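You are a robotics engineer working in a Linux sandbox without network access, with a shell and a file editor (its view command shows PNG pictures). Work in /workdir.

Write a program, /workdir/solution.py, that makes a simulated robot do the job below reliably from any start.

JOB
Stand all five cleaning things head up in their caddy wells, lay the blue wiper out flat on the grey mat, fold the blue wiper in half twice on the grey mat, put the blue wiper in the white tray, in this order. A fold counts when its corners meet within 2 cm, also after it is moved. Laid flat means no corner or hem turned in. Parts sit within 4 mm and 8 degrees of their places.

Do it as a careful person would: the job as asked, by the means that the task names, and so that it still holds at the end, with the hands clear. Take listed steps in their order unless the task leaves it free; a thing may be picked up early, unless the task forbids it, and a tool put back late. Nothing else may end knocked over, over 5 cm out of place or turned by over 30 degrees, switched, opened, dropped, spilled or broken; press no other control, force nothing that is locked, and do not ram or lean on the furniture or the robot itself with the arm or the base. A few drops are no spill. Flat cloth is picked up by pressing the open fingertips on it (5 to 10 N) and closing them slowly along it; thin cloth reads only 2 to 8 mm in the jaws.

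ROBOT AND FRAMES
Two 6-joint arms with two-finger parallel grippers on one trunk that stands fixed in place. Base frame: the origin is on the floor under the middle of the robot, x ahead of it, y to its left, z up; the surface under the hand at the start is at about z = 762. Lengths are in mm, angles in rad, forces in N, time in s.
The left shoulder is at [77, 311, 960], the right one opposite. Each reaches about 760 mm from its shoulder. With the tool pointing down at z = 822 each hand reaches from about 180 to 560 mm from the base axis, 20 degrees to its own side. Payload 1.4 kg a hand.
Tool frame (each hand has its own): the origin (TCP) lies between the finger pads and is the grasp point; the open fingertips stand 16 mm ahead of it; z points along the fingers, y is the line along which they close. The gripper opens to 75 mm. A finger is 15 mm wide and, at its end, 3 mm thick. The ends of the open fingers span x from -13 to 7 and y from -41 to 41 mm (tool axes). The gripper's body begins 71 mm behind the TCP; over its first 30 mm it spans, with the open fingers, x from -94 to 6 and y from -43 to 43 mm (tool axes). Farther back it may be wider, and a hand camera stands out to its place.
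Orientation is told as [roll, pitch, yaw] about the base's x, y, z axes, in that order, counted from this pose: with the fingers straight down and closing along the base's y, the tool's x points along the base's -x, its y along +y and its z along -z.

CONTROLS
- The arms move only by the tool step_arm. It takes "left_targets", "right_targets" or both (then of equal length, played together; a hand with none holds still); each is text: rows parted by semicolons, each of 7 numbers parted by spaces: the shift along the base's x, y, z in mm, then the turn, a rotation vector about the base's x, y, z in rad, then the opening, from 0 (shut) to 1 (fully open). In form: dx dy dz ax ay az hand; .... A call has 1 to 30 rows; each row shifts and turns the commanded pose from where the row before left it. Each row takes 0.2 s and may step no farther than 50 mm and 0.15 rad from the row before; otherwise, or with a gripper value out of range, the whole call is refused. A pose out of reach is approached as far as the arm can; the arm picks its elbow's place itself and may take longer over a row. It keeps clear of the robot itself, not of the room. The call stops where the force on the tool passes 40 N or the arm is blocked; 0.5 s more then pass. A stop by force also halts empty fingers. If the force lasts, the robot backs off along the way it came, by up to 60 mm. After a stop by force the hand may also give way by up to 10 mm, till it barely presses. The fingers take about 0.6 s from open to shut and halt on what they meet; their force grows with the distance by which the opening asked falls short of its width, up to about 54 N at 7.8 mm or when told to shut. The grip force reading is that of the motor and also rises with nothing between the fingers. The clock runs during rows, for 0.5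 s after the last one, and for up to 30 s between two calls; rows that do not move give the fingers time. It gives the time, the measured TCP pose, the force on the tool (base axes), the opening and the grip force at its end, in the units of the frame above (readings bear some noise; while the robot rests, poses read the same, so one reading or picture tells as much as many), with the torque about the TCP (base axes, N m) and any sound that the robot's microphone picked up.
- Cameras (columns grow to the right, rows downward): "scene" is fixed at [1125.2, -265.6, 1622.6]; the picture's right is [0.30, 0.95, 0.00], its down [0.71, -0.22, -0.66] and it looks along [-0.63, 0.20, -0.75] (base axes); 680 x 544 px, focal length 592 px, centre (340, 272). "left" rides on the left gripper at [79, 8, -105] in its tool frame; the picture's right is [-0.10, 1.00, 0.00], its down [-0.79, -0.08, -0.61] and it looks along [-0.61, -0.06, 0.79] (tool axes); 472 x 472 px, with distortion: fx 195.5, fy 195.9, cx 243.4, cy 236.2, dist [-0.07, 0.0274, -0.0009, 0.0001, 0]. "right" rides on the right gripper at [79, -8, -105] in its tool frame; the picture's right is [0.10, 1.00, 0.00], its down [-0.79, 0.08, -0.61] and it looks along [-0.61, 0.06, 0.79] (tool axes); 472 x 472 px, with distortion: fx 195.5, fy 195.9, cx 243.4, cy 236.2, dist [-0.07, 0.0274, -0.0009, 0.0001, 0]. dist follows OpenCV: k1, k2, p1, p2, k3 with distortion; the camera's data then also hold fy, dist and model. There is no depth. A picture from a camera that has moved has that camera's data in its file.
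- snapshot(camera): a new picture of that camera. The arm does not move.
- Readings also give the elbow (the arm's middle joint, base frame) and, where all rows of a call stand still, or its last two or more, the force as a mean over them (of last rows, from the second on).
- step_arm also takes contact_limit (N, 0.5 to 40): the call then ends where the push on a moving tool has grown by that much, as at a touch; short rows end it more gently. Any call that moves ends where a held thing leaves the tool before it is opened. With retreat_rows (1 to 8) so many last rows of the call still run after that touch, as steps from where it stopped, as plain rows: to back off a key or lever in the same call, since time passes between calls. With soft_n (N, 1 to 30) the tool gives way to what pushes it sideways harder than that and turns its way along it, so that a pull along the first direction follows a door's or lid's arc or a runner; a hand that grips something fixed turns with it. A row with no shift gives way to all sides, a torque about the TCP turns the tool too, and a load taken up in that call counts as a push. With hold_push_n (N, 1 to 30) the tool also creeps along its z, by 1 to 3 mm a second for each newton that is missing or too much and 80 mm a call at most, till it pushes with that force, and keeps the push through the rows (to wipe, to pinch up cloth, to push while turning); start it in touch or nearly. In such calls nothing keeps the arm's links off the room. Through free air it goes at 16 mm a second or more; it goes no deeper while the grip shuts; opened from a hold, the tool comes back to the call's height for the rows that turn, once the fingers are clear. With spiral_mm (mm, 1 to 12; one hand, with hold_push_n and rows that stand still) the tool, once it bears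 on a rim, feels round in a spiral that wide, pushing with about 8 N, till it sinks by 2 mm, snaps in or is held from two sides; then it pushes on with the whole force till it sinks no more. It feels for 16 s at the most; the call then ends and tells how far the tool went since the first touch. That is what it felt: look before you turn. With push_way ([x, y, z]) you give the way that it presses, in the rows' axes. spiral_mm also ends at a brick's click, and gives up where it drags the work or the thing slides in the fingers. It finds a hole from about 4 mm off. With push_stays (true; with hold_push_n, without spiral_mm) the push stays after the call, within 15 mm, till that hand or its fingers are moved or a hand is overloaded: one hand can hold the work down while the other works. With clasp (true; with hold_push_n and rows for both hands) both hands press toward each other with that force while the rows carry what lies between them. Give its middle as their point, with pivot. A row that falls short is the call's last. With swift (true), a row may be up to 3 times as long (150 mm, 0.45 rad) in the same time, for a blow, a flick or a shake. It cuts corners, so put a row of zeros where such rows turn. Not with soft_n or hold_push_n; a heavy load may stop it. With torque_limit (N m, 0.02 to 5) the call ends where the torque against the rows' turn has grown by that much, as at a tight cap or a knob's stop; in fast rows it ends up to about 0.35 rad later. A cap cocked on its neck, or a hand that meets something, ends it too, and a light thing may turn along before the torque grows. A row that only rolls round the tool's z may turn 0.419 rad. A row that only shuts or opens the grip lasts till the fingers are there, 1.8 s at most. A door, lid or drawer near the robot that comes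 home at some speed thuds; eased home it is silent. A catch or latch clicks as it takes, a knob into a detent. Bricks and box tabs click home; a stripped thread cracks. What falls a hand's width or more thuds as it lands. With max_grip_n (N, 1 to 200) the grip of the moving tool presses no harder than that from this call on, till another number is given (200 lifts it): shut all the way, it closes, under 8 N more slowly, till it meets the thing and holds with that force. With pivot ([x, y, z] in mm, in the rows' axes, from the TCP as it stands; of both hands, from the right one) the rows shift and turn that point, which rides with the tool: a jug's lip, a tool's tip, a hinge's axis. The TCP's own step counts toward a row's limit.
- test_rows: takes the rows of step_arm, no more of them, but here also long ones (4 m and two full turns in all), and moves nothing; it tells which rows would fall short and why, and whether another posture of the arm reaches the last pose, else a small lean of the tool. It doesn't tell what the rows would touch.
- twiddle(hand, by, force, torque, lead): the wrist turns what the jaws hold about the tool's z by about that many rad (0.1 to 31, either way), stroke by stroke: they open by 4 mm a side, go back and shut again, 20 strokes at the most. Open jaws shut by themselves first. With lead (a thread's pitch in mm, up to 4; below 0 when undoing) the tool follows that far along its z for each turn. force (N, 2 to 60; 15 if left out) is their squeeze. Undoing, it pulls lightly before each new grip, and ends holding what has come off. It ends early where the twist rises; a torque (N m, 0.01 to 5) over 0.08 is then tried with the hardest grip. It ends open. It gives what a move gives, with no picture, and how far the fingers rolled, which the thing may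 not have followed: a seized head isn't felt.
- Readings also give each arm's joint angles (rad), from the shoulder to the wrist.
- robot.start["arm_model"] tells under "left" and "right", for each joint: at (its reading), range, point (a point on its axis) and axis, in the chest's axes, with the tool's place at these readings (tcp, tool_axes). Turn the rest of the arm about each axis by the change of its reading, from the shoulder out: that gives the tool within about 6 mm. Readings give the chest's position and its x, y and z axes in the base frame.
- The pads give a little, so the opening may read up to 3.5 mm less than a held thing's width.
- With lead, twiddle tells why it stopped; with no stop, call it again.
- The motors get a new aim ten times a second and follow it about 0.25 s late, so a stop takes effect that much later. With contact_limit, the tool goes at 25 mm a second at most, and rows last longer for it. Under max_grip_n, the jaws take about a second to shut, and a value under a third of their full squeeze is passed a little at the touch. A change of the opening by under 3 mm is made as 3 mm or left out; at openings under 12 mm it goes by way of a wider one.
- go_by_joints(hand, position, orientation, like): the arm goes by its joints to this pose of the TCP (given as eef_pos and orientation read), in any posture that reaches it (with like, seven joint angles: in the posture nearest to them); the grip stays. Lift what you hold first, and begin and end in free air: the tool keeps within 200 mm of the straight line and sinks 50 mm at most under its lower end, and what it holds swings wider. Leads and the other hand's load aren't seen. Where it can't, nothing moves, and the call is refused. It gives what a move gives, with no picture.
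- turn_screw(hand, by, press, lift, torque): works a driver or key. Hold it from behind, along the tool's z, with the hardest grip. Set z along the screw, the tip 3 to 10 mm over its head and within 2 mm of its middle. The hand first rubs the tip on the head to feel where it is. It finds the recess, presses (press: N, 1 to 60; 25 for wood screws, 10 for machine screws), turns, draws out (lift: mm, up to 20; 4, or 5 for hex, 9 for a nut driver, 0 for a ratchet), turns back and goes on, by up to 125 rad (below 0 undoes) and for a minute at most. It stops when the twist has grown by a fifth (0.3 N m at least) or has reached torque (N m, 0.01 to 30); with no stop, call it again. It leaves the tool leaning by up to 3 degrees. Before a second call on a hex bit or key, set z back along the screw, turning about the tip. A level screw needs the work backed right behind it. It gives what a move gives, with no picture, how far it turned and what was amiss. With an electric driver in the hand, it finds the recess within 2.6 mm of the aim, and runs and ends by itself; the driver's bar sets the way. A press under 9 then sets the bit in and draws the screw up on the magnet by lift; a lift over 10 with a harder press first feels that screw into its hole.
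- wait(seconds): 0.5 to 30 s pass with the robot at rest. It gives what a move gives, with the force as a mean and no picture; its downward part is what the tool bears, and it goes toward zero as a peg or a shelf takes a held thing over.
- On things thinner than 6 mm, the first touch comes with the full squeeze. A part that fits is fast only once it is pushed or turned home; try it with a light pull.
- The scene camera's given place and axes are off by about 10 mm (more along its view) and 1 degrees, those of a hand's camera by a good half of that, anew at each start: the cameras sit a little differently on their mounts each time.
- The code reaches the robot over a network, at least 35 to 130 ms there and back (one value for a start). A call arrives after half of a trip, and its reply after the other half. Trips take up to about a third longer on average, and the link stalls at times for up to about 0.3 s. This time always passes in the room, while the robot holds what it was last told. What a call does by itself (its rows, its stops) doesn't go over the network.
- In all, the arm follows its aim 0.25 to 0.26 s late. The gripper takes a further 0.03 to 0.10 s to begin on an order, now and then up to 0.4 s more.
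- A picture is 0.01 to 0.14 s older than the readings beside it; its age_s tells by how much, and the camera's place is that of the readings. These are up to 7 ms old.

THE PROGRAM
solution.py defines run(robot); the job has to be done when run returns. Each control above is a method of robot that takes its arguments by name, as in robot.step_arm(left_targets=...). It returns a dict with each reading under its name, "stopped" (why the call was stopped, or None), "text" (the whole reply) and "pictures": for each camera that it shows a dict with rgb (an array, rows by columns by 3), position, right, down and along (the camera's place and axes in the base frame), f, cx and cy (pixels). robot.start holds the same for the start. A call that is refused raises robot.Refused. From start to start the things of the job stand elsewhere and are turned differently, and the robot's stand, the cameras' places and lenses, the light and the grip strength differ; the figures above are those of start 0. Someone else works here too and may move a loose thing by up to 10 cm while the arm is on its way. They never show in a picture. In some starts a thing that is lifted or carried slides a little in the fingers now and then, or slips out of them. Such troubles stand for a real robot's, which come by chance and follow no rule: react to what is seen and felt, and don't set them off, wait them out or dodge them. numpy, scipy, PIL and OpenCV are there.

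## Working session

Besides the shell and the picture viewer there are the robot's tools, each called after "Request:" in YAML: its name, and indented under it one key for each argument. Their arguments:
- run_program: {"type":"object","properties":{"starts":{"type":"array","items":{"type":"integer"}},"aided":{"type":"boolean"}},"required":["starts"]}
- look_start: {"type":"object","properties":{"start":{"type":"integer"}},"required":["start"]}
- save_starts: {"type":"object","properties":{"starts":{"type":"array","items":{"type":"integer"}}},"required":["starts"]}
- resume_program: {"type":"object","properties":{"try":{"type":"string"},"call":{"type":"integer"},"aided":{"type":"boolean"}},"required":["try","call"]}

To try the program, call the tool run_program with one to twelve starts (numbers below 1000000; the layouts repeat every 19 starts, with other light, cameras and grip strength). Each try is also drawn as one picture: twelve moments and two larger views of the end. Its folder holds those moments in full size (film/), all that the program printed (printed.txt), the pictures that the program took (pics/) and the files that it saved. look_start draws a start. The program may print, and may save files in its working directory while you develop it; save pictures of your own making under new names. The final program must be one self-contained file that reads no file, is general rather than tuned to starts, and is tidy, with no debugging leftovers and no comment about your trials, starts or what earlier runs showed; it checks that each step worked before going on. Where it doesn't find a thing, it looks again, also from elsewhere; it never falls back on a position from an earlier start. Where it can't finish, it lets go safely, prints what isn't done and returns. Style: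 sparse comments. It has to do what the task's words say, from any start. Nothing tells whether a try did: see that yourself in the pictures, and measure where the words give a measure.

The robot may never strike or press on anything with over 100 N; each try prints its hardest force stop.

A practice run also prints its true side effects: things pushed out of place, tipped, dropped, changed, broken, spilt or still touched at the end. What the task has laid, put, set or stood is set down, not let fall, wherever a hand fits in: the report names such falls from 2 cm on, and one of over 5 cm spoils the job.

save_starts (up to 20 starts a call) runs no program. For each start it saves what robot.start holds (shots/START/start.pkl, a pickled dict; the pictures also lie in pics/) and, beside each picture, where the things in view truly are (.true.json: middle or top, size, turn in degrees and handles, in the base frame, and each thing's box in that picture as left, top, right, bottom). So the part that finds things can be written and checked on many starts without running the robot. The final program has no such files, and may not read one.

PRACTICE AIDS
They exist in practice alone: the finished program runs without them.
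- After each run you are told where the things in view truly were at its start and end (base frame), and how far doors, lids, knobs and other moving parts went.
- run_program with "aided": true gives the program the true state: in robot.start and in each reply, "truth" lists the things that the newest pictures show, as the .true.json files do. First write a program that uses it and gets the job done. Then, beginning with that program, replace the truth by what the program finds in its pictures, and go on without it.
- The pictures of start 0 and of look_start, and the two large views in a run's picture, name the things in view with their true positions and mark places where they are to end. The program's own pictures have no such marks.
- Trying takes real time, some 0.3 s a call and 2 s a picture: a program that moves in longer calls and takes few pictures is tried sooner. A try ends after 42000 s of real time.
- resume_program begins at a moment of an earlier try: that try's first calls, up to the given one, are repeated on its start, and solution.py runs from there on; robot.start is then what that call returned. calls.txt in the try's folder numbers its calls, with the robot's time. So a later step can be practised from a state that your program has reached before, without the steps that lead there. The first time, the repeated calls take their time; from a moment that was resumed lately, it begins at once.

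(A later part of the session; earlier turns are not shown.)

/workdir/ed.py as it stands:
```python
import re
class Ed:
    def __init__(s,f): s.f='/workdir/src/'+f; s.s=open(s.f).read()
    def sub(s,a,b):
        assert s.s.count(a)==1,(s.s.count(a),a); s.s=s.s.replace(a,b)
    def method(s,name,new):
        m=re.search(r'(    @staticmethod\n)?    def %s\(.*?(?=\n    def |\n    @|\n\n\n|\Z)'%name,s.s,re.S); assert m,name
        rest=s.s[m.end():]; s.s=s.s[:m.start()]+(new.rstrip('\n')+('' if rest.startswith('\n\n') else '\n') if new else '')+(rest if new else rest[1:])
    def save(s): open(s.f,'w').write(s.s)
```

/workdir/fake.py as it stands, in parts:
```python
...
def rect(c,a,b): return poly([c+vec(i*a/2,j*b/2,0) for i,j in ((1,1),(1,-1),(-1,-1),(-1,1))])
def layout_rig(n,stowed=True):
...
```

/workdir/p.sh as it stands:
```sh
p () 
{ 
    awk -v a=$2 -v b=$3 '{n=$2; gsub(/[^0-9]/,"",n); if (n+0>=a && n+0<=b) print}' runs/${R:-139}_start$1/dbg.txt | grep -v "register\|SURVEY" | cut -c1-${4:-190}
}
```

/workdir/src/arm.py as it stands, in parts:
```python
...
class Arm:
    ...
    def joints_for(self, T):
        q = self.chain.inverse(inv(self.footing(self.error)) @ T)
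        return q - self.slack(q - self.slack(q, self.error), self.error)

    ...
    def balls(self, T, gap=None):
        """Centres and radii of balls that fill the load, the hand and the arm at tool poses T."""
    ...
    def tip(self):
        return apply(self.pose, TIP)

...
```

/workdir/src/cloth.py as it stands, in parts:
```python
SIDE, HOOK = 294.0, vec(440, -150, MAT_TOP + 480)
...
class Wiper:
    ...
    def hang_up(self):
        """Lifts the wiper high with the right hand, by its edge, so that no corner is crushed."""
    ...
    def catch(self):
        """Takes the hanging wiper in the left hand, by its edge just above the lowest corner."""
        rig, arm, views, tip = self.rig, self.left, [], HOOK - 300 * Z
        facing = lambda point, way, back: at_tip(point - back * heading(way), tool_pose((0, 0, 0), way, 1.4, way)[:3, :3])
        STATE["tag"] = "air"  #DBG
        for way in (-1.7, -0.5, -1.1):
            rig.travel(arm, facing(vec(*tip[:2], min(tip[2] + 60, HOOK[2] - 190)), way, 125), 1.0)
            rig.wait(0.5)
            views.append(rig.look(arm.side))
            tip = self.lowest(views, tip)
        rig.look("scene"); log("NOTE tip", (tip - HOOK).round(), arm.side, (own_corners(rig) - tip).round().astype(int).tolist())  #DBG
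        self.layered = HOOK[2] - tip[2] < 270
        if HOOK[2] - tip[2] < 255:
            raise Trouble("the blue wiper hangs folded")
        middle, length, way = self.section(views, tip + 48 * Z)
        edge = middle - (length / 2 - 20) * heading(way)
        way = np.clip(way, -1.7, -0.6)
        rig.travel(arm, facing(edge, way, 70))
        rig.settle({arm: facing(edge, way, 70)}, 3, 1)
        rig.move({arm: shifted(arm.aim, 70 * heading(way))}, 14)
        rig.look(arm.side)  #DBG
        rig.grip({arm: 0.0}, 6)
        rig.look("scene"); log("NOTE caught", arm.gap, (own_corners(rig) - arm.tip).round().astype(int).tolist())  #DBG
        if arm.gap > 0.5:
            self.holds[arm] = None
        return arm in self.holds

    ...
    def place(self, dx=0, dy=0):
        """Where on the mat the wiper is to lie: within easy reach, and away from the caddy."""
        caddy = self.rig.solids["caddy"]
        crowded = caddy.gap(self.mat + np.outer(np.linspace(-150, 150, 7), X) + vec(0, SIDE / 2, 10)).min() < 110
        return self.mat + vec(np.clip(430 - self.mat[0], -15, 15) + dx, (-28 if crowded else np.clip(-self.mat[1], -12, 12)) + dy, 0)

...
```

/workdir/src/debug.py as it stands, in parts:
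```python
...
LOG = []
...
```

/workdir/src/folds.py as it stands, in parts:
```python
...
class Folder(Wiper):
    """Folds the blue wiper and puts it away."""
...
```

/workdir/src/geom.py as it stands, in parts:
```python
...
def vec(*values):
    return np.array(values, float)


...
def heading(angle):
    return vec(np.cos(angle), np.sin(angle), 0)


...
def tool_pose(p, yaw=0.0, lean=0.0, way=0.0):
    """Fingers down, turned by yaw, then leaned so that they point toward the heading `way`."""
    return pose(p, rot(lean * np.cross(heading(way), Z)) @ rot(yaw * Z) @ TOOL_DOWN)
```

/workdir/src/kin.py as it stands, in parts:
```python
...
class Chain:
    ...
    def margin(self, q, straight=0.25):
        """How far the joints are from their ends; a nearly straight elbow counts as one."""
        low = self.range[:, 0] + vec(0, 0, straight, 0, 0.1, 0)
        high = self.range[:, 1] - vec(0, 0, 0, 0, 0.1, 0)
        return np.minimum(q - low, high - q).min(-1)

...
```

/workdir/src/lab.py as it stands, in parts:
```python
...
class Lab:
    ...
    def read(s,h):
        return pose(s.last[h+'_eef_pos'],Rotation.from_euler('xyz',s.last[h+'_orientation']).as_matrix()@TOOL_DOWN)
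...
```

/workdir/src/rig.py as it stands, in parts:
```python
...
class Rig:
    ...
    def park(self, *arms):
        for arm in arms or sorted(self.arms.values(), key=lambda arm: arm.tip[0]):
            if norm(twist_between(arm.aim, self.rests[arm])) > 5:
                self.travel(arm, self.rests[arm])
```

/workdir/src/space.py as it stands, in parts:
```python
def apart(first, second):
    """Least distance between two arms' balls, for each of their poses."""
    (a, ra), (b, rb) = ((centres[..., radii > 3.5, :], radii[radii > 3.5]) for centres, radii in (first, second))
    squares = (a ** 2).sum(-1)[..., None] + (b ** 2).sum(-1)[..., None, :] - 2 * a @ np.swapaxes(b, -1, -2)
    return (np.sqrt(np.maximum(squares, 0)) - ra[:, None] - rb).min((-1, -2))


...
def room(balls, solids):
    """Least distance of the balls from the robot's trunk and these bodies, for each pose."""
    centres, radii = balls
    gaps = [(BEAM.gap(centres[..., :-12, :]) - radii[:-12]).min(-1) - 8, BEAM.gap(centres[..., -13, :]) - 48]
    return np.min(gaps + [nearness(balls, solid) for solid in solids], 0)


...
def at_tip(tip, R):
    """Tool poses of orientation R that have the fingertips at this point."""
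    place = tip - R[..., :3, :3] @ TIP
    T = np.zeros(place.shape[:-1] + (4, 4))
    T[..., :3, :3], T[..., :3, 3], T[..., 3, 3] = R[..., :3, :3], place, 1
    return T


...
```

```bash
cd /workdir && cat src/rig.py
```

```text
class Trouble(Exception):
    """Something that the current step can't cope with."""


def between(A, B, count):
    twist = twist_between(A, B)
    return [nudged(A, twist * (k + 1) / count) for k in range(count)]


def steps_for(A, B, speed):
    twist = twist_between(A, B)
    return max(1, int(np.ceil(max(norm(twist[:3]) / speed, norm(twist[3:]) * 335 / speed))))


def find_square(view, colour, half, z):
    """Pose of the level rectangle of this colour that stands out best from the table."""
    cell, best = 6.0, (-1.0, None)
    ticks = np.arange(-150, 151) * cell
    for yaw in np.radians(np.arange(-45, 45, 5)):
        frame = pose((450, 0, z), rot(yaw * Z))
        points = apply(frame, np.stack(np.meshgrid(ticks, ticks, [0], indexing="ij"), -1)[:, :, 0])
        own, table = (view.evidence(points, name)[0] for name in (colour, "table"))
        inner, outer = (tuple(np.round(2 * (np.array(half)[::-1] + more) / cell).astype(int) | 1) for more in (-3, 20))
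        total = lambda image, size: cv2.boxFilter(image, -1, size, normalize=False, borderType=cv2.BORDER_CONSTANT)
        ring = (total(table - own, outer) - total(table - own, inner)) / (np.prod(outer) - np.prod(inner))
        score = (total(own - table, inner) / np.prod(inner) + ring) / 2
        at = np.unravel_index(score.argmax(), score.shape)
        if score[at] > best[0]:
            best = (float(score[at]), pose(points[at], frame[:3, :3]))
    return best[1]


def rest_pose(arm, eye):
    """The pose beside the robot in which the arm hides the least of the table from this eye."""
    sights = unit(np.array(list(itertools.product(range(250, 701, 50), range(-300, 251, 50), [TABLE]))) - eye)
    poses = [tool_pose(level(arm.chain.base) + reach * heading(way) + 1010 * Z, way - 0.1 * arm.sign, 0.15, way)
             for reach, way in zip((232, 232, 380, 380), arm.sign * vec(0.6, 1.0, 1.4, 1.8))]
    centres, radii = arm.balls(poses)
    hides = np.linalg.norm(np.cross((centres - eye)[:, :, None], sights), axis=-1) < radii[:, None] + 15
    return poses[hides.any(1).sum(1).argmin()]


class Rig:
    """The robot: motion in true poses, and pictures with true camera poses."""

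    def __init__(self, robot):
        self.robot = robot
        self.arms = {side: Arm(robot.start, side) for side in SIDES}
        self.left, self.right = self.arms["left"], self.arms["right"]
        self.gains = {camera: vec(1.06, 1, 1) for camera in ("scene", *SIDES)}
        self.rests = {arm: rest_pose(arm, vec(*robot.start["pictures"]["scene"]["position"])) for arm in self.arms.values()}
        self.scene_pose = self.mat = None
        self.solids = {}
        self.reply = robot.start

    def other(self, arm):
        return self.right if arm is self.left else self.left

    def note(self, reply):
        self.reply = reply
        for arm in self.arms.values():
            arm.take(reply)

    def wait(self, seconds):
        self.note(self.robot.wait(seconds=seconds))

    def play(self, paths, openings=None, **options):
        """Plays one row for each true pose; False if the robot stopped or fell short."""
        count = max(len(path) for path in paths.values())
        commands, grips = {}, {}
        for arm, path in paths.items():
            path = np.array(list(path) + [path[-1]] * (count - len(path)))
            joints = arm.joints_for(path)
            if (arm.chain.margin(joints, 0) < min(0, arm.chain.margin(arm.joints, 0)) - 0.03).any():
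                raise Trouble(f"a move lies beyond the {arm.side} arm's reach")
            commands[arm] = arm.chain.forward(joints)
            grips[arm] = np.broadcast_to((openings or {}).get(arm, arm.opening), count)
        rows = {arm: [] for arm in paths}
        for k in range(count):
            before = {arm: commands[arm][k - 1] if k else arm.command for arm in paths}
            parts = max(steps_for(before[arm], commands[arm][k], 49) for arm in paths)
            for arm in paths:
                twist = twist_between(before[arm], commands[arm][k]) / parts
                twist[np.abs(twist) < vec(*[0.02] * 3, *[1e-4] * 3)] = 0
                rows[arm] += [np.r_[twist, grips[arm][k]]] * parts
        for first in range(0, len(rows[arm]), 30):
            batch = {arm: rows[arm][first:first + 30] for arm in paths}
            text = {arm.side + "_targets": ";".join(" ".join(f"{v:.5f}" for v in row) for row in batch[arm]) for arm in paths}
            self.note(self.robot.step_arm(**text, **options))
            if not self.follow(batch):
                log("stopped", self.reply["stopped"], [self.reply[key] for key in self.reply if "out of reach" in key])  #DBG
                return False
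        return True

    def follow(self, batch):
        """Keeps track of the commanded poses through the rows that were played; tells whether all were."""
        stopped = bool(self.reply["stopped"])
        shorts = {arm: short for arm in batch
                  if (short := re.search(arm.side + r" hand out of reach.*?row (\d+):.*?short by ([\d.]+)", self.reply["text"]))}
        played = min((int(short[1]) for short in shorts.values()), default=None)
        for arm, rows in batch.items():
            for row in rows[:played]:
                arm.command, arm.opening = nudged(arm.command, row[:6]), row[6]
            if arm in shorts:
                arm.command = nudged(arm.command, -row[:6] * min(1, float(shorts[arm][2]) / max(norm(row[:3]), 1)))
            trace(self, arm, rows, "")  #DBG
            if stopped:
                arm.command = arm.reading
            if stopped and rows[0][6] != rows[-1][6]:
                arm.opening = min(1.0, arm.gap / 75)
            arm.adrift |= stopped or arm in shorts
        return not (stopped or shorts)

    def anchor(self, arm):
        """After a stop the commanded pose is known only roughly; this sets it anew."""
        if arm.adrift:
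            angles = Rotation.from_matrix(arm.command[:3, :3] @ TOOL_DOWN).as_euler("xyz")
            with suppress(self.robot.Refused):
                before = arm.reading  #DBG
                self.note(self.robot.go_by_joints(hand=arm.side, position=arm.command[:3, 3].tolist(), orientation=angles.tolist(),
                                                  like=list(self.reply[arm.side + "_joint angles"])))
                arm.adrift = bool(self.reply["stopped"])
                log("NOTE anchor", arm.side, (arm.command - before)[:3, 3], twist_between(arm.reading, arm.command) * vec(1, 1, 1, 57, 57, 57), self.reply["stopped"])  #DBG

    def plan(self, goals, speed, starts=None):
        """Straight moves, together, through one pose or a list of poses for each arm."""
        stops = {arm: [starts[arm] if starts else arm.aim, *np.reshape(goal, (-1, 4, 4))] for arm, goal in goals.items()}
        paths = {arm: [] for arm in goals}
        for k in range(1, len(next(iter(stops.values())))):
            count = max(steps_for(way[k - 1], way[k], speed) for way in stops.values())
            for arm, way in stops.items():
                paths[arm] += between(way[k - 1], way[k], count)
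        return paths

    def move(self, goals, speed, **options):
        return self.play(self.plan(goals, speed), **options)

    def clearance(self, paths, gap=None, skip=()):
        """For each row, the least distance of the moving arms from the things, the trunk and each other."""
        solids = [body for name, body in self.solids.items() if name not in skip]
        balls = {arm: arm.balls(paths[arm], gap) if arm in paths else arm.balls([arm.aim]) for arm in self.arms.values()}
        return np.min([apart(*balls.values()) - 10] + [room(balls[arm], solids) for arm in paths], 0)

    def allows(self, paths, margin=6, **options):
        STATE["asked"] = (self, paths, options)  #DBG
        return all(arm.reaches(path, 0.02).all() for arm, path in paths.items()) and self.clearance(paths, **options).min() > margin

    def travel(self, arm, goal, opening=None):
        """Swings the arm to a pose, over or round what is in the way."""
        if arm.tip[2] < TABLE + 35:
            self.play({arm: leaned(arm, between(arm.aim, shifted(arm.aim, 60 * Z), 3))})
        start, gap = arm.aim, max(arm.gap, 75 * (opening or 0))
        lowest = lambda path: np.min((lambda centres, radii: centres[..., 2] - radii)(*arm.balls(path, gap)), -1)
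        floor = min(TABLE + 80, lowest([start, goal]).min() - 3)
        ends = self.clearance({arm: [start, goal]}, gap)
        if ends[1] < -4:
            raise Trouble(f"there is no room for the {arm.side} arm")
        raised = lambda T, z, aside=0: leaned(arm, shifted(T, vec(0, aside * arm.sign, max(0, z - T[2, 3]))))[0]
        ways = [[]] + [[raised(start, z, aside), raised(goal, z, aside)] for aside in (0, 70) for z in (860, 920, 980, 1040)]
        ways += [[raised(start, z), self.rests[arm], raised(goal, z)] for z in (920, 1020)]
        for margin in (min(25, ends.min() - 3), min(8, ends.min() - 5)):
            for way in ways:
                stops = [start, *way, goal]
                path = np.concatenate([self.joint_path(arm, a, b) for a, b in zip(stops, stops[1:])])
                if self.allows({arm: path}, margin, gap=gap) and lowest(path).min() > floor:
                    finished = self.play({arm: path}, None if opening is None else {arm: opening})
                    if finished or not self.reply["stopped"] and norm(arm.tip - tip_of(goal)) < 20:
                        return self.anchor(arm)
                    raise Trouble(f"the {arm.side} arm was stopped on its way")
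        raise Trouble(f"there is no free way for the {arm.side} arm")

    def settle(self, goals, within=1.2, tries=3):
        """Aims beyond the goals by what the joints' friction holds the tools back."""
        for _ in range(tries):
            misses = {arm: level(tip_of(goal) - arm.tip) for arm, goal in goals.items()}
            aims = {arm: [shifted(arm.aim, miss)] for arm, miss in misses.items()
                    if within < norm(miss) < 15 and arm.reaches(shifted(arm.aim, miss), -0.025)}
            if not aims:
                break
            self.play(aims)

    def joint_path(self, arm, start, goal, speed=42):
        first, last = arm.joints_for(np.array([start, goal]))
        rough = arm.tool_at(np.linspace(first, last, 7))
        count = max(steps_for(a, b, speed / 6) for a, b in zip(rough, rough[1:]))
        return arm.tool_at(np.linspace(first, last, count + 1)[1:])

    def grip(self, openings, rows=1, **options):
        still = {arm: [arm.aim] * rows for arm in openings}
        ramps = {arm: np.linspace(arm.opening, value, rows + 1)[1:] for arm, value in openings.items()}
        return self.play(still, ramps, **options)

    def look(self, camera):
        picture = self.robot.snapshot(camera=camera)["pictures"][camera]
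        view = View(picture, self.gains[camera])
        view.name = camera
        if camera in self.arms:
            arm = self.arms[camera]
            view.pose = arm.pose @ arm.true_mount()
            for corners in (PALM, finger_corners(arm.gap, -1), finger_corners(arm.gap, 1)):
                view.cover(apply(arm.pose, corners))
        elif self.scene_pose is not None:
            view.pose = self.scene_pose
        for arm in self.arms.values():
            if arm.side != camera and self.scene_pose is not None:
                view.cover_balls(*arm.balls(arm.pose))
        record(self, view, picture)  #DBG
        return view

    def balance(self, view):
        ticks = np.linspace(-0.9, 0.9, 25)
        points = apply(self.mat.pose, np.stack(np.meshgrid(*np.outer(MAT_HALF, ticks), [0]), -1).reshape(-1, 3))
        pixels = view.project(points)
        colours = view.sample(pixels[view.shows(pixels)])
        colours = colours[likeness(colours, "white") > 0.1]
        if len(colours) > 40:
            grey = np.median(colours, 0)
            self.gains[view.name] = self.gains[view.name] * (140 if view.name == "scene" else grey[1]) / grey

    def find_mat(self):
        """Finds the mat, which then is the landmark for all cameras."""
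        view = self.look("scene")
        self.mat = Body(MAT, find_square(view, "white", MAT_HALF, MAT_TOP))
        self.balance(view)
        view, fits = self.look("scene"), []
        for shift in (0, 35 * X, -35 * X, 35 * Y, -35 * Y):
            mat = Body(MAT, shifted(self.mat.pose, shift), spread_of((15, 15, 0.01), (0.001, 0.001, 4)))
            view.pose, view.spread = view.told, spread_of(10, 0.7)
            align([view], [mat], (14, 8, 4, 2, 2))
            fits.append((mat.share, mat.pose, view.pose))
            if mat.share > 0.75:
                break
        share, self.mat.pose, place = max(fits, key=lambda fit: fit[0])
        log("mat share %.2f" % share, len(fits))  #DBG
        self.scene_pose = place if share > 0.5 else None
        return share > 0.5

    def learn(self, arm):
        """Takes a picture with the hand's camera and improves the arm's model from the mat in it."""
        view = self.look(arm.side)
        self.register(arm, view)
        return view

    def register(self, arm, view):
        told, spread, wide = view.pose, arm.camera_spread(arm.joints), spread_of(25, 4)
        doubt = np.sqrt(np.diag(spread))
        starts = [(told, spread, 4 + 3 * doubt[:3].max() + 630 * doubt[3:].max()), (told, wide, 28)]
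        if not arm.sightings:
            starts += [(shifted(told, self.mat.pose[:3, 3] - find_square(view, "white", MAT_HALF, MAT_TOP)[:3, 3]), wide, 40)]
        found = share = 0
        for view.pose, view.spread, reach in starts:
            align([view], [self.mat], [r for r in (40, 28, 18, 12, 8, 5) if r <= reach] + [3, 2, 2])
            if self.mat.found > 1.12 * found:
                found, share, best = self.mat.found, self.mat.share, (view.pose, view.info)
            if share > 0.88:
                break
        view.pose, view.spread = told, None
        log("register", arm.side, "found %.0f share %.2f" % (found, share), found and twist_between(told, best[0]) * vec(1, 1, 1, 57.3, 57.3, 57.3))  #DBG
        if found < 50 or share < 0.5:
            return False
        view.pose, view.info = best
        if not self.left.sightings + self.right.sightings:
            # The hand knows its place better than the scene camera knows the mat's.
            shift = level((arm.reading - view.pose @ inv(arm.mount))[:3, 3])
            view.pose, self.mat.pose, self.scene_pose = (shifted(T, shift) for T in (view.pose, self.mat.pose, self.scene_pose))
        arm.add_sighting(view, arm.joints)
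        arm.calibrate()
        return True

    def calibrate(self, arm):
        """Shows the mat to the hand's camera from several postures."""
        centre, side = self.mat.pose[:3, 3], arm.sign
        looks = [(-20, 20, 235, 0.0, 0.15, 0.0), (10, 110, 200, -0.9, 0.3, -0.6), (30, -40, 180, 0.7, 0.35, 0.0),
                 (110, 90, 190, -1.5, 0.55, 0.0), (-70, 120, 170, -0.5, 0.5, -1.6), (-60, 10, 240, 0.2, 0.55, 0.2),
                 (-40, 170, 230, -1.3, 0.3, 1.0), (230, 30, 155, -0.3, 0.45, -0.3)]
        for x, y, z, yaw, lean, way in looks:
            place = centre + vec(x, y * side, z)
            place[0] = max(place[0], 350)
            for back in range(0, 300, 15):
                goal = tool_pose(place - back * unit((place - arm.chain.base) * vec(1, 1, 0)), yaw * side, lean, way * side)
                if arm.reaches(goal, 0.08):
                    self.play({arm: self.joint_path(arm, arm.aim, goal)}, {arm: 1.0})
                    self.wait(0.5)
                    view = self.look(arm.side)
                    if self.register(arm, view):
                        if len(arm.sightings) == 1:
                            self.balance(view)
                        arm.add_fingertips(view)
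                    break
        if len(arm.sightings) < 3:
            raise Trouble(f"the {arm.side} hand's camera could not be calibrated on the mat")
        arm.calibrate()

    def park(self, *arms):
        for arm in arms or sorted(self.arms.values(), key=lambda arm: arm.tip[0]):
            if norm(twist_between(arm.aim, self.rests[arm])) > 5:
                self.travel(arm, self.rests[arm])
```

```bash
cd /workdir && cat t_h.py; sed -n 1,80p fake.py | cut -c1-200; cat src/space.py; grep -h "NOTE anchor" runs/142_*/dbg.txt | cut -c1-160; grep -h "stopped" runs/142_*/dbg.txt | cut -c1-260
```

```text
# offline: hang, catch, slanting lay, let_go, hem lay
exec(open('fake.py').read())
def log(*a): pass
LOG.append({})
def pairs(*a): pass
def trace(*a): pass
def own_corners(rig): return np.zeros((4,3))
for n in map(int,sys.argv[1:]):
  res=[]
  for H in (150,200,240,320,'left'):
    rig=layout_rig(n); w=Folder(rig); rig.park(); R,L=rig.right,rig.left; r=''
    w.lowest=lambda views,guess: R.tip-(300 if H=='left' else H)*Z+vec(10,10,0)
    w.section=lambda views,point: (point,80,-1.2)
    grip=rig.grip; drops=[]
    def g(o,*a,**k):
        if len(w.holds)==1 and max(o.values())>.3: drops.append(round(list(o)[0].tip[2]-MAT_TOP))
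        return grip(o,*a,**k)
    rig.grip=g
    try:
        w.sheet=rect(w.place(),294,294)
        if H=='left': w.hang_up(); w.offer(); rig.grip({R:.5}); del w.holds[R]; raise Trouble('left')
        w.hang_up(); w.offer(); rig.robot.taut=H-10; w.hang_up=w.offer=lambda:0; w.lay_slanting(); r='ok'
    except Trouble as t: r=str(t)[-22:]; w.let_go()
    res.append((H,r,drops))
  for way in (1,-1):
    rig=layout_rig(n); w=Folder(rig); rig.park(); w.sheet=rect(w.place(),294,294); w.way=-way; rig.robot.taut=215
    try: res.append(w.lay_square(9))
    except Trouble as t: res.append(str(t))
  print(n,*res,rig.robot.near)
exec(open('dev.py').read())
HB=hand_balls(40)
class Fake:
    """kinematic stand-in"""
    class Refused(Exception): pass
    def __init__(s,start):
        s.start=start; s.n=0; s.truth=None; s.t=0; s.state={k:v for k,v in start.items() if k.startswith(('left','right'))}
        s.T={a:pose(start[a+'_eef_pos'],Rotation.from_euler('xyz',start[a+'_orientation']).as_matrix()@TOOL_DOWN) for a in SIDES}; s.gap={a:75 for a in SIDES}; s.taut=None
    def reply(s):
        s.n+=1; r=dict(s.state,stopped=None,t=s.t,text='')
        T=dict(s.T)
        if max(s.gap.values())<3 and s.taut:
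            d=T['left'][:3,3]-T['right'][:3,3]; e=max(0,norm(d)-s.taut)*unit(d)/2; T={'left':shifted(T['left'],-e),'right':shifted(T['right'],e)}
        for a in SIDES:
            r[a+'_eef_pos']=T[a][:3,3]; r[a+'_orientation']=Rotation.from_matrix(T[a][:3,:3]@TOOL_DOWN).as_euler('xyz'); r[a+'_finger_gap']=s.gap[a]
        return r
    def step_arm(s,**k):
        for a in SIDES:
            if a+'_targets' in k:
                rows=[np.array(r.split(),float) for r in k[a+'_targets'].split(';')]
                for r in rows:
                    assert norm(r[:3])<=50 and norm(r[3:6])<=0.15 and 0<=r[6]<=1
                    s.T[a]=nudged(s.T[a],r[:6]); s.gap[a]=max(2,75*r[6]); s.near=min(getattr(s,'near',(99,)),(round((BEAM.gap(apply(s.T[a],HB[:,:3]))-HB[:,3]).min()),a[0],STATE.get('tag')))
        s.t+=0.2*len(rows)+0.5; return s.reply()
    def wait(s,seconds): return s.reply()
    def snapshot(s,camera):
        p=s.start['pictures'][camera]; return dict(pictures={camera:{**p,'rgb':np.zeros((8,8,3),np.uint8)}})
def log(*a): print(*a)
def record(*a): pass
def checkpoint(*a,**k): pass
def judge(*a): pass
def report(*a): pass
def fake_rig(cp):
    D=pickle.load(open(cp,'rb')); f=Fake(D['start']); rig=Rig(f); rig.mat,rig.scene_pose,rig.gains=Body(MAT,D['mat']),D['scene'],D['gains']
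    rig.solids={n:Body({**SHAPES,'caddy':CADDY,'tray':TRAY,'rest':REST}[n],T) for n,T in D['solids'].items()}
    for s,a in rig.arms.items(): a.__dict__.update(D['arms'][s]); f.T[s]=a.command
    rig.note(f.reply()); return rig,D
def logged_sheet(run,n):
    return Sheet(view_of(next(e for e in load_run(run)['log'] if e['n']==n)))
Sheet.refine=lambda *a:None
Rig.learn=lambda *a:None
def poly(pts):
    S=Sheet.__new__(Sheet); S.z=MAT_TOP; S.shown=np.ones(S.GRID.shape[:2],bool)
    m=np.zeros(S.GRID.shape[:2],np.uint8); cv2.fillPoly(m,[np.int32((np.array(pts)[:,:2]-S.GRID[0,0,:2])[:,::-1]/S.CELL)],1); S.blue=np.float32(m); S.trace(); return S
def rect(c,a,b): return poly([c+vec(i*a/2,j*b/2,0) for i,j in ((1,1),(1,-1),(-1,-1),(-1,1))])
def layout_rig(n,stowed=True):
    start=pickle.load(open(f'shots/{n}/start.pkl','rb')); T={}
    for f in glob.glob(f'shots/{n}/pics/*.true.json'): T.update(tdict(json.load(open(f))['things']))
    f=Fake(start); rig=Rig(f); rig.note(f.reply()); rig.T=T
    rig.mat=Body(MAT,pose(vec(*T['grey mat']['top'][:2],MAT_TOP))); t=T['wiper tray']
    rig.solids['tray']=Body(TRAY,pose(vec(*t['top'][:2],TABLE),rot(np.radians(t['yaw'])*Z)))
    C=rig.solids['caddy']=Body(CADDY,truth_pose(T['cleaning caddy']))
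    for k,sh in SHAPES.items(): rig.solids[k]=Body(sh,C.pose@pose((WELLS[k][0],0,4)) if stowed else truth_pose(T[k]))
    if os.environ.get('RUN'):
        D=pickle.load(open(glob.glob('runs/*_start'+os.environ['RUN']+'/cp_*cal.pkl')[-1],'rb'))
        for k,a in rig.arms.items(): a.error=D['arms'][k]['error']
    if os.environ.get('ERR'):
        for a in rig.arms.values(): a.error[6]+=15*float(os.environ['ERR']); a.error[3]+=np.radians(4.5)*float(os.environ['ERR'])
    return rig
top_falls_short=lambda *a:False
def apart(first, second):
    """Least distance between two arms' balls, for each of their poses."""
    (a, ra), (b, rb) = ((centres[..., radii > 3.5, :], radii[radii > 3.5]) for centres, radii in (first, second))
    squares = (a ** 2).sum(-1)[..., None] + (b ** 2).sum(-1)[..., None, :] - 2 * a @ np.swapaxes(b, -1, -2)
    return (np.sqrt(np.maximum(squares, 0)) - ra[:, None] - rb).min((-1, -2))


def nearness(balls, solid):
    centres, radii = balls
    near = np.linalg.norm(centres - solid.pose[:3, 3], axis=-1) < radii + solid.shape.length + solid.shape.radius + 40
    gap = np.full(near.shape, 200.0)
    gap[near] = solid.gap(centres[near])
    return (gap - radii).min(-1)


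def room(balls, solids):
    """Least distance of the balls from the robot's trunk and these bodies, for each pose."""
    centres, radii = balls
    gaps = [(BEAM.gap(centres[..., :-12, :]) - radii[:-12]).min(-1) - 8, BEAM.gap(centres[..., -13, :]) - 48]
    return np.min(gaps + [nearness(balls, solid) for solid in solids], 0)


def told_room(arm, poses):
    """The hand's least distance from the trunk as the robot reckons it, which stops at about 20 mm."""
    balls = hand_balls(40)
    centres = np.array([apply(T, balls[:, :3]) for T in arm.chain.forward(arm.joints_for(np.asarray(poses)))])
    return (BEAM.gap(centres) - balls[:, 3]).min()


def level(v):
    return np.asarray(v) * vec(1, 1, 0)


def tip_of(T):
    return T[..., :3, :3] @ TIP + T[..., :3, 3]


def at_tip(tip, R):
    """Tool poses of orientation R that have the fingertips at this point."""
    place = tip - R[..., :3, :3] @ TIP
    T = np.zeros(place.shape[:-1] + (4, 4))
    T[..., :3, :3], T[..., :3, 3], T[..., 3, 3] = R[..., :3, :3], place, 1
    return T


def leaned(arm, path, about=None, margin=0.1):
    """The poses, leaned outward no more than the arm's reach asks; about one of the tool's axes, if that is given."""
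    path = np.reshape(path, (-1, 4, 4))
    tips = tip_of(path)
    axes = np.cross(unit(level(tips - arm.chain.base)), Z) if about is None else -path[:, :3, :3] @ about

    def by(leans):
        turned = Rotation.from_rotvec((axes * leans[..., None]).reshape(-1, 3)).as_matrix()
        return at_tip(tips, turned.reshape(leans.shape + (3, 3)) @ path[:, :3, :3])

    leans = np.arange(0, 1.5, 0.05)
    margins = arm.chain.margin(arm.joints_for(by(np.tile(leans[:, None], len(path)))))
    least = leans[(np.minimum(margins, margin) - leans[:, None] * 1e-3).argmax(0)]
    if len(path) > 2:
        least[:-1] = ndimage.uniform_filter1d(ndimage.maximum_filter1d(least, 3), 3)[:-1]
    return by(least)
[344 #208] NOTE anchor left [-0.1 -1.  -0.6] [ 1.1 -1.  -0.9 -0.1  0.1  0. ] None
[473 #293] NOTE anchor right [ 1.7 -2.   3.5] [-0.6 -0.9  0.   0.1  0.1 -0.2] None
[1285 #725] NOTE anchor right [2.1 1.8 3.2] [ 1.1  0.2  0.8 -0.1  0.3 -0.3] None
[551 #302] NOTE anchor right [-1.8 -2.1  3.6] [-0.5 -1.1  1.2 -0.2  0.2 -0. ] None
[155 #98] NOTE anchor left [-1.7 -2.8  1.4] [-0.  -0.8  2.7 -0.  -0.4  0.4] None
[494 #285] NOTE anchor right [-1.1 -0.8  1.2] [-0.1  0.4  0.1  0.1  0.1  0.2] None
[258 #153] NOTE anchor left [-1.1  1.4 -1.9] [-1.1  1.8 -2.3  0.5  0.3  0.2] None
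[1095 #594] NOTE anchor right [ 0.5 -4.5  3.2] [-0.4 -1.2  0.2 -0.3  0.2  0.2] None
[1432 #773] NOTE anchor right [0.3 3.1 4. ] [-1.1  0.6  0.2 -0.2 -0.1 -0. ] None
[1562 #850] NOTE anchor left [1.7 1.3 5. ] [ 0.3  0.4  0.  -0.1  0.   0.4] None
[1625 #880] NOTE anchor right [-2.6  2.6  1.9] [-0.1 -0.2  0.7  0.3 -0.  -0. ] None
[335 #205] stopped stopped in row 6 (left hand): the held thing left the tool; the commanded pose is now the measured one []
[462 #286] stopped stopped in row 5 (right hand): the held thing left the tool; the commanded pose is now the measured one []
[1234 #701] stopped stopped in row 6 (right hand): the held thing left the tool; the commanded pose is now the measured one []
[488 #265] stopped stopped in row 6 (right hand): the held thing left the tool; the commanded pose is now the measured one []
[153 #96] stopped stopped in row 6 (left hand): the held thing left the tool; the commanded pose is now the measured one []
[399 #230] stopped stopped in row 6 (right hand): the held thing left the tool; the commanded pose is now the measured one []
[252 #151] stopped stopped in row 6 (left hand): the held thing left the tool; the commanded pose is now the measured one []
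[1023 #558] stopped stopped in row 6 (right hand): the held thing left the tool; the commanded pose is now the measured one []
[1361 #735] stopped stopped in row 6 (right hand): the held thing left the tool; the commanded pose is now the measured one []
[1536 #834] stopped stopped in row 6 (right hand): the held thing left the tool; the commanded pose is now the measured one []
```

```bash
cd /workdir && cat > t_32.py <<'E'
exec(open('fake.py').read())
def log(*a): pass
def trace(*a): pass
LOG.append({})
rig=layout_rig(2); w=Folder(rig); rig.park(); R,L=rig.right,rig.left
w.sheet=rect(w.place(),294,294); w.hang_up()
facing = lambda point, way, back: at_tip(point - back * heading(way), tool_pose((0, 0, 0), way, 1.4, way)[:3, :3])
for way in (-0.5,-0.65,-0.8):
  for dz in (-190,-250,-320):
    out=[]
    for dx in (-60,-40,-20,0,20):
        g=facing(HOOK+vec(dx,0,dz),way,125); b=L.balls([g],75)
        out.append('%4.0f/%4.0f/%.2f'%(room(b,[]).min(),apart(b,R.balls([R.aim])).min()-10,L.chain.margin(L.joints_for(g))))
    print(way,dz,*out)
E
python3 t_32.py; grep -h "NOTE tip" runs/142_*/dbg.txt runs/139_*/dbg.txt | cut -c1-60 | awk '{$1="";$2="";$3="";$4="";print}' | cut -d']' -f1 | tr '\n' ';'
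```

```text
-0.5 -190   92/ 120/0.58   92/ 117/0.64   94/ 109/0.70   98/ 103/0.75  105/ 100/0.81
-0.5 -250   32/ 129/0.58   32/ 137/0.64   35/ 147/0.69   42/ 149/0.75   53/ 141/0.80
-0.5 -320  -38/ 140/0.57  -37/ 149/0.62  -25/ 160/0.63   -6/ 170/0.62   14/ 177/0.62
-0.65 -190   92/ 131/0.76   94/ 122/0.78   99/ 115/0.80  106/ 111/0.83  115/ 109/0.86
-0.65 -250   33/ 157/0.59   36/ 165/0.61   43/ 170/0.64   54/ 163/0.67   68/ 158/0.71
-0.65 -320  -37/ 168/0.47  -23/ 177/0.49   -4/ 187/0.52   16/ 198/0.54   36/ 211/0.54
-0.8 -190   96/ 136/0.68  101/ 129/0.71  109/ 124/0.74  119/ 121/0.78  131/ 121/0.82
-0.8 -250   38/ 185/0.51   47/ 180/0.54   59/ 176/0.58   73/ 174/0.62   88/ 174/0.67
-0.8 -320  -16/ 196/0.38    3/ 205/0.42   23/ 215/0.46   43/ 226/0.49   63/ 228/0.51
    [ -66. 26. -280.;    [ -68. -30. -306.;    [ -60. 43. -289.;    [ -66. 41. -286.;    [ -28. 34. -283.;    [ 40. 26. -316.;    [ -26. 37. -281.;    [ -37. 39. -331.;    [ -17. -5. -286.;    [ 1. -4. -223.;    [ -53. -9. -264.;    [ -23. -49. -273.;    [ -5. 27. -288.;    [ -54. 5. -257.;    [ -7. 9. -307.;    [ -44. -35. -297.;    [ 19. 35. -235.;    [ -32. -47. -349.;    [ 23. 13. -331.;    [ -48. 50. -306.;    [ -60. 15. -312.;    [ -41. 42. -321.;    [ -50. 0. -317.;    [ -63. 2. -314.;    [ -19. -48. -302.;    [ -31. -3. -232.;    [ -22. -52. -299.;    [ -58. 11. -324.;    [ -42. 41. -332.;    [ -58. 42. -295.;    [ -53. 39. -299.;    [ -27. 35. -252.;    [ 12. 36. -319.;    [ -24. 55. -321.;    [ -37. 28. -337.;    [ -10. -53. -251.;    [ -21. 66. -321.;    [ 3. 15. -320.;    [ -38. -32. -297.;    [ -29. -0. -265.;    [ -51. -10. -319.;    [ 0. -6. -334.;    [ -6. 38. -329.;    [ -51. 53. -285.;    [ -42. -56. -233.;    [ 6. 16. -295.;    [ -78. -32. -288.;    [ 42. 17. -309.;    [ -12. 32. -293.;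    [ -16. -4. -306.;    [ 5. 35. -275.;    [ -9. -20. -299.;    [ -27. 67. -298.;    [ -48. 1. -302.;    [ -25. 81. -280.;    [ -36. 40. -289.;    [ -19. -23. -261.;    [ -14. -40. -262.;    [ -65. 27. -335.;    [ 30. 43. -273.;    [ 58. 13. -245.;    [ -49. 6. -298.;    [ 63. -8. -187.;    [ -32. -6. -323.;    [ 9. 21. -221.;    [ -3. -10. -321.;    [ 8. -12. -328.;    [ -8. -6. -241.;    [ -39. -9. -309.;    [ 11. 50. -231.;    [ 0. 32. -311.;    [ 24. 6. -306.;    [ -25. 11. -308.;    [ 18. 20. -255.;    [ -23. 59. -270.;    [ -12. -6. -343.;    [ -12. -13. -265.;    [ -39. -1. -271.;    [ -38. 24. -243.;    [ 2. 39. -337.;    [ -81. 19. -305.;    [ -64. 17. -327.;    [ -68. -7. -327.;    [ -11. 27. -265.;    [ -66. 25. -299.;    [ -22. -7. -290.;    [ -23. -32. -257.;    [ -39. 1. -261.;    [ -73. -24. -293.;    [ -62. -43. -291.;    [ -61. 23. -279.;    [ -49. 37. -318.;    [ 12. -20. -274.;    [ -29. 60. -315.;    [ -59. -20. -222.;    [ -1. -24. -279.;    [ -38. -16. -299.;    [ -16. 38. -344.;    [ -30. 4. -267.;    [ -38. 42. -335.;    [ -32. 25. -343.;    [ -28. 60. -326.;    [ -51. -22. -331.;    [ 8. 58. -324.;    [ 17. -22. -168.;    [ -14. 10. -180.;    [ -20. 56. -341.;    [ -50. 36. -279.;    [ -29. 55. -270.;    [ -4. 57. -295.;
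```

```bash
cd /workdir && PYTHONPATH=. python3 - <<'E'
from ed import Ed
e=Ed('cloth.py'); e.sub("min(tip[2] + 60, HOOK[2] - 190))","np.clip(tip[2] + 60, HOOK[2] - 260, HOOK[2] - 190))"); e.save()
E
source p.sh; R=142 p 190 425 460 230; W=420 python3 cv.py 4 340 142_190:425-459
```

```text
[711 #429] PAIRS 1 [5. 5.] xy [5. 4.] rel [[0, 0, 2], [5, -1, 2], [62, -282, 5], [58, -282, 2]]
[711 #429] NOTE misfit 9 6 [4. 3. 2. 1.] True [ 417. -102.  793.] 0.2
[730 #435] NOTE under [-1.9 -1.3 -3.8] [-1.6 -0.3  0.3] [0. 0. 0.]
[735 #439] NOTE pushed True 2.8
[738 #442] NOTE clamp 1.9
[738 #442] NOTE course 1.15 back 0 x -63 26
[747 #447] PAIRS drawn [3. 6.] xy [3. 5.] rel [[0, 0, 2], [3, -1, 2], [112, -220, 5], [107, -221, 2]]
[747 #447] NOTE trailing [ 3. -6.  0.] [4. 6. 3. 3.]
[760 #451] NOTE arc [-63.6 -29.9  22. ]
[773 #458] PAIRS 2 [ 2. 64. 67. 64. 67. 18.] xy [ 2. 64. 67. 64. 67. 16.] rel [[0, 0, 2], [1, 2, 3], [63, -11, 2], [61, -27, 9]]
[773 #458] NOTE misfit 46 19 [ 2.  1. 20. 22.] True
[773 #458] NOTE quad [[-137, -131], [14, -148], [45, -10], [-146, 14]]
[773 #458] TROUBLE SETBACK the second fold came out askew r reach 0.25 18/19 j2 beam 165 room 140 alcohol dispenser apart 295
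[778 #460] CHOICE drag [2] [5.]
```

View /workdir/v/a.png

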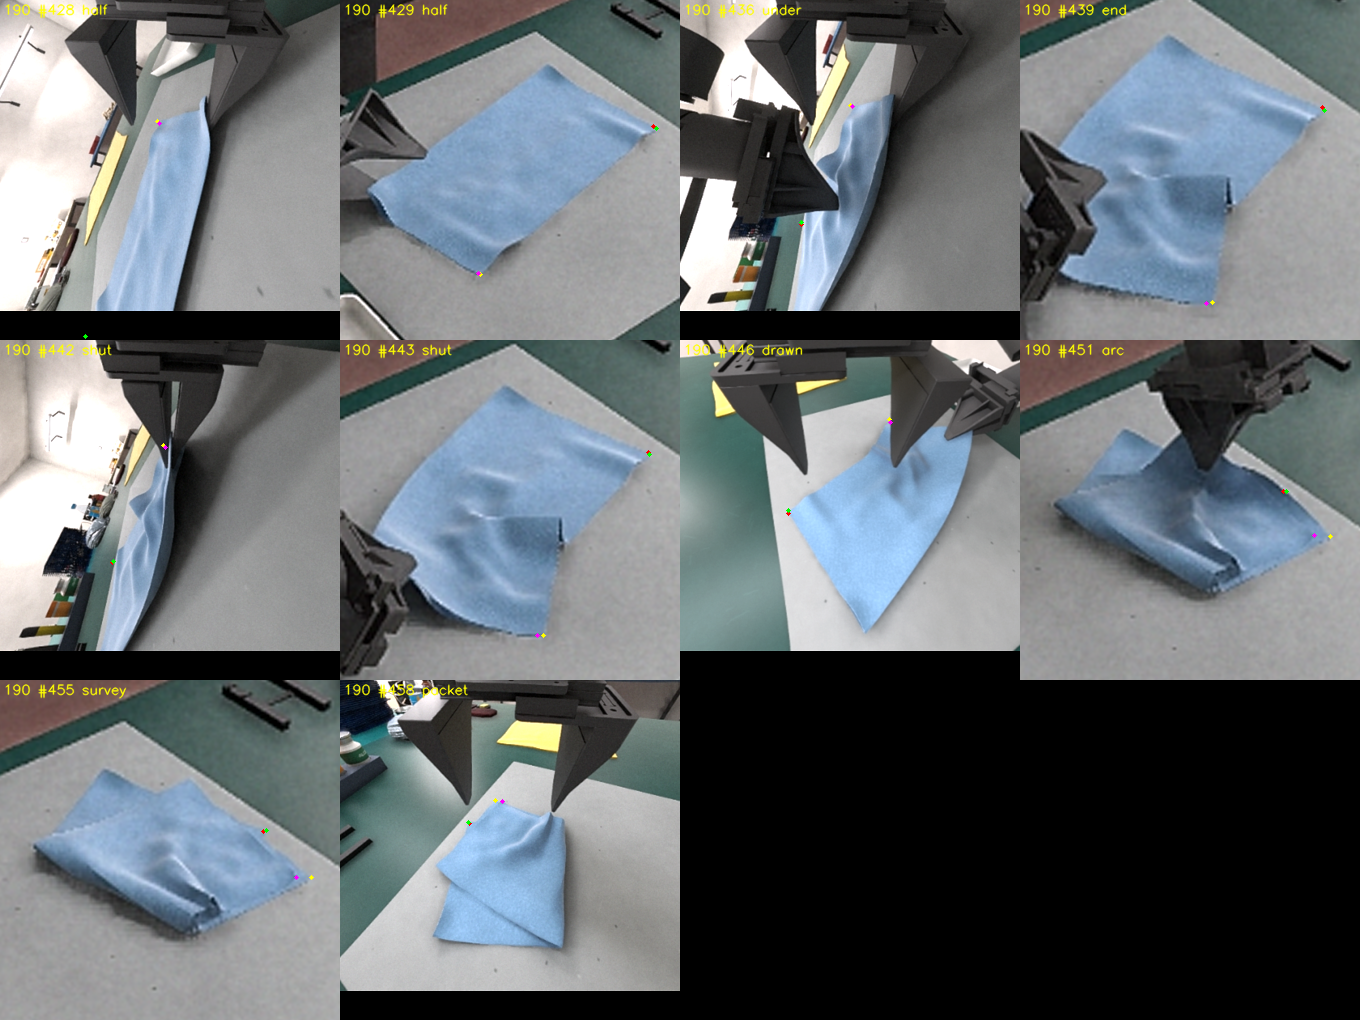

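```bash
cd /workdir && cat > t_33.py <<'E'
import re,glob,sys,numpy as np
rows=[]
for R in sys.argv[1:]:
  for d in sorted(glob.glob(f'runs/{R}_start*')):
    try: L=open(d+'/dbg.txt').read().splitlines()
    except: continue
    cyc=0; cur=None; fl=z=None
    for l in L:
        nums=lambda s:[float(x) for x in re.findall(r'-?\d+\.?\d*',s)]
        if 'SURVEY open' in l: zz=nums(l.split(' z ')[1].split(']')[0])
        if 'NOTE flaws' in l and 'true [' in l:
            b=re.findall(r'\[([^\]]*)\]',l); fl=[nums(x) for x in b[1:]]; z=zz; n=b[0].split('#')[1]
        m=re.search(r'PAIRS (\w+) \[([^\]]*)\]',l)
        if m:
            v=max(nums(m[2]) or [99])
            if m[1]=='1': cyc+=1; cur=dict(run=d[5:],cyc=cyc,n=n,fl=fl,z=max(z),P=[v],end='?'); rows.append(cur)
            elif cur: cur['P'].append(v)
        if 'SETBACK' in l and cur and cur['end']=='?': cur['end']=l.split('SETBACK')[1][5:22]
        if 'NOTE DONE' in l and cur: cur['end']='DONE'
rows.sort(key=lambda r:-max(r['fl'][3]))
I=lambda v:' '.join('%2d'%x for x in v)
for r in rows[:34]: print(r['run'],r['cyc'],'#'+r['n'],'| true',I(r['fl'][3]),'z',int(r['z']),'| far',I(r['fl'][0]),'| close',I(r['fl'][1]),'| P',I(r['P']),r['end'])
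for lo,hi in ((0,9),(9,13),(13,17),(17,99)):
    s=[r for r in rows if lo<=max(r['fl'][3])<hi]
    print(lo,hi,len(s),'first',sum(r['cyc']==1 for r in s),'good',sum(r['end']=='DONE' and r['P'][-1]<=20 for r in s),'silent',sum(r['end']=='DONE' and r['P'][-1]>20 for r in s))
E
python3 t_33.py 135 138 139 142
```

```text
142_start192 1 #810 | true  4 23  2  4 z 20 | far  1 15  3  6 | close  1  7  2  5 | P 44 43 49 37 37 blue wiper doesn'
139_start181 1 #875 | true  3  4  8 21 z 20 | far  6  2  2  8 | close  3  6  1  8 | P 12 13 25 20 DONE
142_start196 1 #465 | true  6  2 21  2 z 6 | far  8  4  7  3 | close  6  3 10  1 | P 15 16 23 23 23 blue wiper doesn'
142_start196 3 #826 | true 20  4 11  7 z 16 | far  2  1  8  7 | close 11  1  6  5 | P  7 21 18 21 DONE
139_start177 2 #703 | true 19  2  2  6 z 17 | far  1  1  1  7 | close  8  2  2  8 | P  8 24 26 second fold came 
142_start196 2 #674 | true 16  3 19  4 z 16 | far  3  2 13  6 | close  7  3  8  3 | P 15 24 18 second fold came 
139_start179 1 #330 | true  4  6  8 17 z 2 | far  5  1  5  2 | close  3  1  8  3 | P  7  7 12  6 DONE
139_start183 2 #739 | true 17  4  3  2 z 16 | far  1  2  1  1 | close  7  1  0  1 | P  9 26 37 second fold came 
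135_start158 1 #609 | true 15  8  4 10 z 12 | far  8  3  1  1 | close  8  3  3  4 | P 11 23 15 16 16 blue wiper doesn'
135_start152 4 #1224 | true  7  3 14  4 z 13 | far  7  1  4  4 | close  7  1  7  3 | P 16 16 first fold came o
139_start177 3 #900 | true  3  2  3 14 z 13 | far  1  2  2  0 | close  1  3  3  6 | P  5  6 21 10 DONE
135_start152 1 #511 | true  2  6  6 13 z 12 | far  3  5  1  1 | close  2  5  2  8 | P  9  9 first fold came o
135_start157 2 #768 | true 13  6  3  3 z 6 | far 10  2  5  0 | close  8  3  6  2 | P 59 finger doesn't ge
139_start183 1 #337 | true  3 13  4  3 z 8 | far  5  5  1  3 | close  3  5  1  1 | P 67 finger doesn't ge
139_start185 1 #267 | true 13  5  3  4 z 3 | far 10  3  1  3 | close  9  3  2  1 | P  7  6 18 14 DONE
135_start157 4 #1150 | true  3  2  8 12 z 8 | far  4  1  3  6 | close  4  2  2  6 | P  7 first fold came o
138_start171 3 #783 | true  2 12  4  5 z 11 | far  5  9  2  9 | close  3  3  1  7 | P 10 12  2 second fold came 
135_start152 3 #1038 | true  4  4 11  5 z 10 | far  7  2  2  1 | close  4  5  4  4 | P 56 51 first fold came o
135_start157 3 #1063 | true  3  6 10 11 z 11 | far  2  2  1  2 | close  1  1  3  5 | P  9 first fold came o
135_start158 2 #1017 | true  5 11  7  8 z 9 | far  3  8  3  7 | close  2  4  6  5 | P  9 14 12  7 DONE
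138_start172 2 #570 | true  7  5 11 10 z 8 | far  4  3  2  5 | close  4  6  1  6 | P  8  9 16 13 13 blue wiper doesn'
138_start174 1 #284 | true 11  2  3  4 z 2 | far 11  1  2  2 | close  6  2  3  3 | P  6  5 11 11 DONE
139_start186 1 #287 | true  3  2  6 11 z 10 | far  3  1  0  3 | close  3  2  0  2 | P  7  8 11  6 DONE
142_start189 2 #567 | true 11  4  5  4 z 9 | far  7  3  1  5 | close  7  3  1  4 | P  9  9 14 15 15 DONE
142_start199 1 #269 | true  5 11  2  3 z 2 | far  7  1  2  2 | close  5  1  4  2 | P  8  5  8  5 DONE
138_start164 3 #707 | true  3  3 10  9 z 9 | far  1  1  7  1 | close  3  1  8  3 | P  5  5 14  9 DONE
138_start175 3 #748 | true  6  3  2 10 z 10 | far  7  3  7  3 | close  4  2  4  3 | P 19 27 23 second fold came 
139_start180 1 #303 | true  3  6  4 10 z 8 | far  3  4  0  3 | close  2  3  0  8 | P  5  6 13 second fold came 
139_start182 2 #627 | true  9 10  6  3 z 9 | far  1  6  4  4 | close  0  6  3  4 | P  8  8 20 16 DONE
142_start190 1 #402 | true 10  5  5  8 z 10 | far  8  5  2  3 | close  4  4  2  4 | P  5  6 67 second fold came 
135_start152 2 #640 | true  3  9  6  5 z 8 | far  4  8  7  5 | close  4  1  6  1 | P  9  9 first fold came o
138_start164 2 #515 | true  4  3  9  6 z 5 | far  0  1  3  4 | close  1  1  4  4 | P  8  8 18 10 DONE
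138_start167 3 #676 | true  9  5  3  6 z 8 | far  2  2  5  1 | close  4  2  4  3 | P  7 11 11 10 DONE
138_start168 1 #597 | true  2  9  4  5 z 2 | far  6  7  5  4 | close  3  8  0  3 | P  5  5 14  9 DONE
0 9 52 first 28 good 35 silent 0
9 13 24 first 11 good 14 silent 0
13 17 7 first 4 good 2 silent 0
17 99 8 first 4 good 2 silent 1
```

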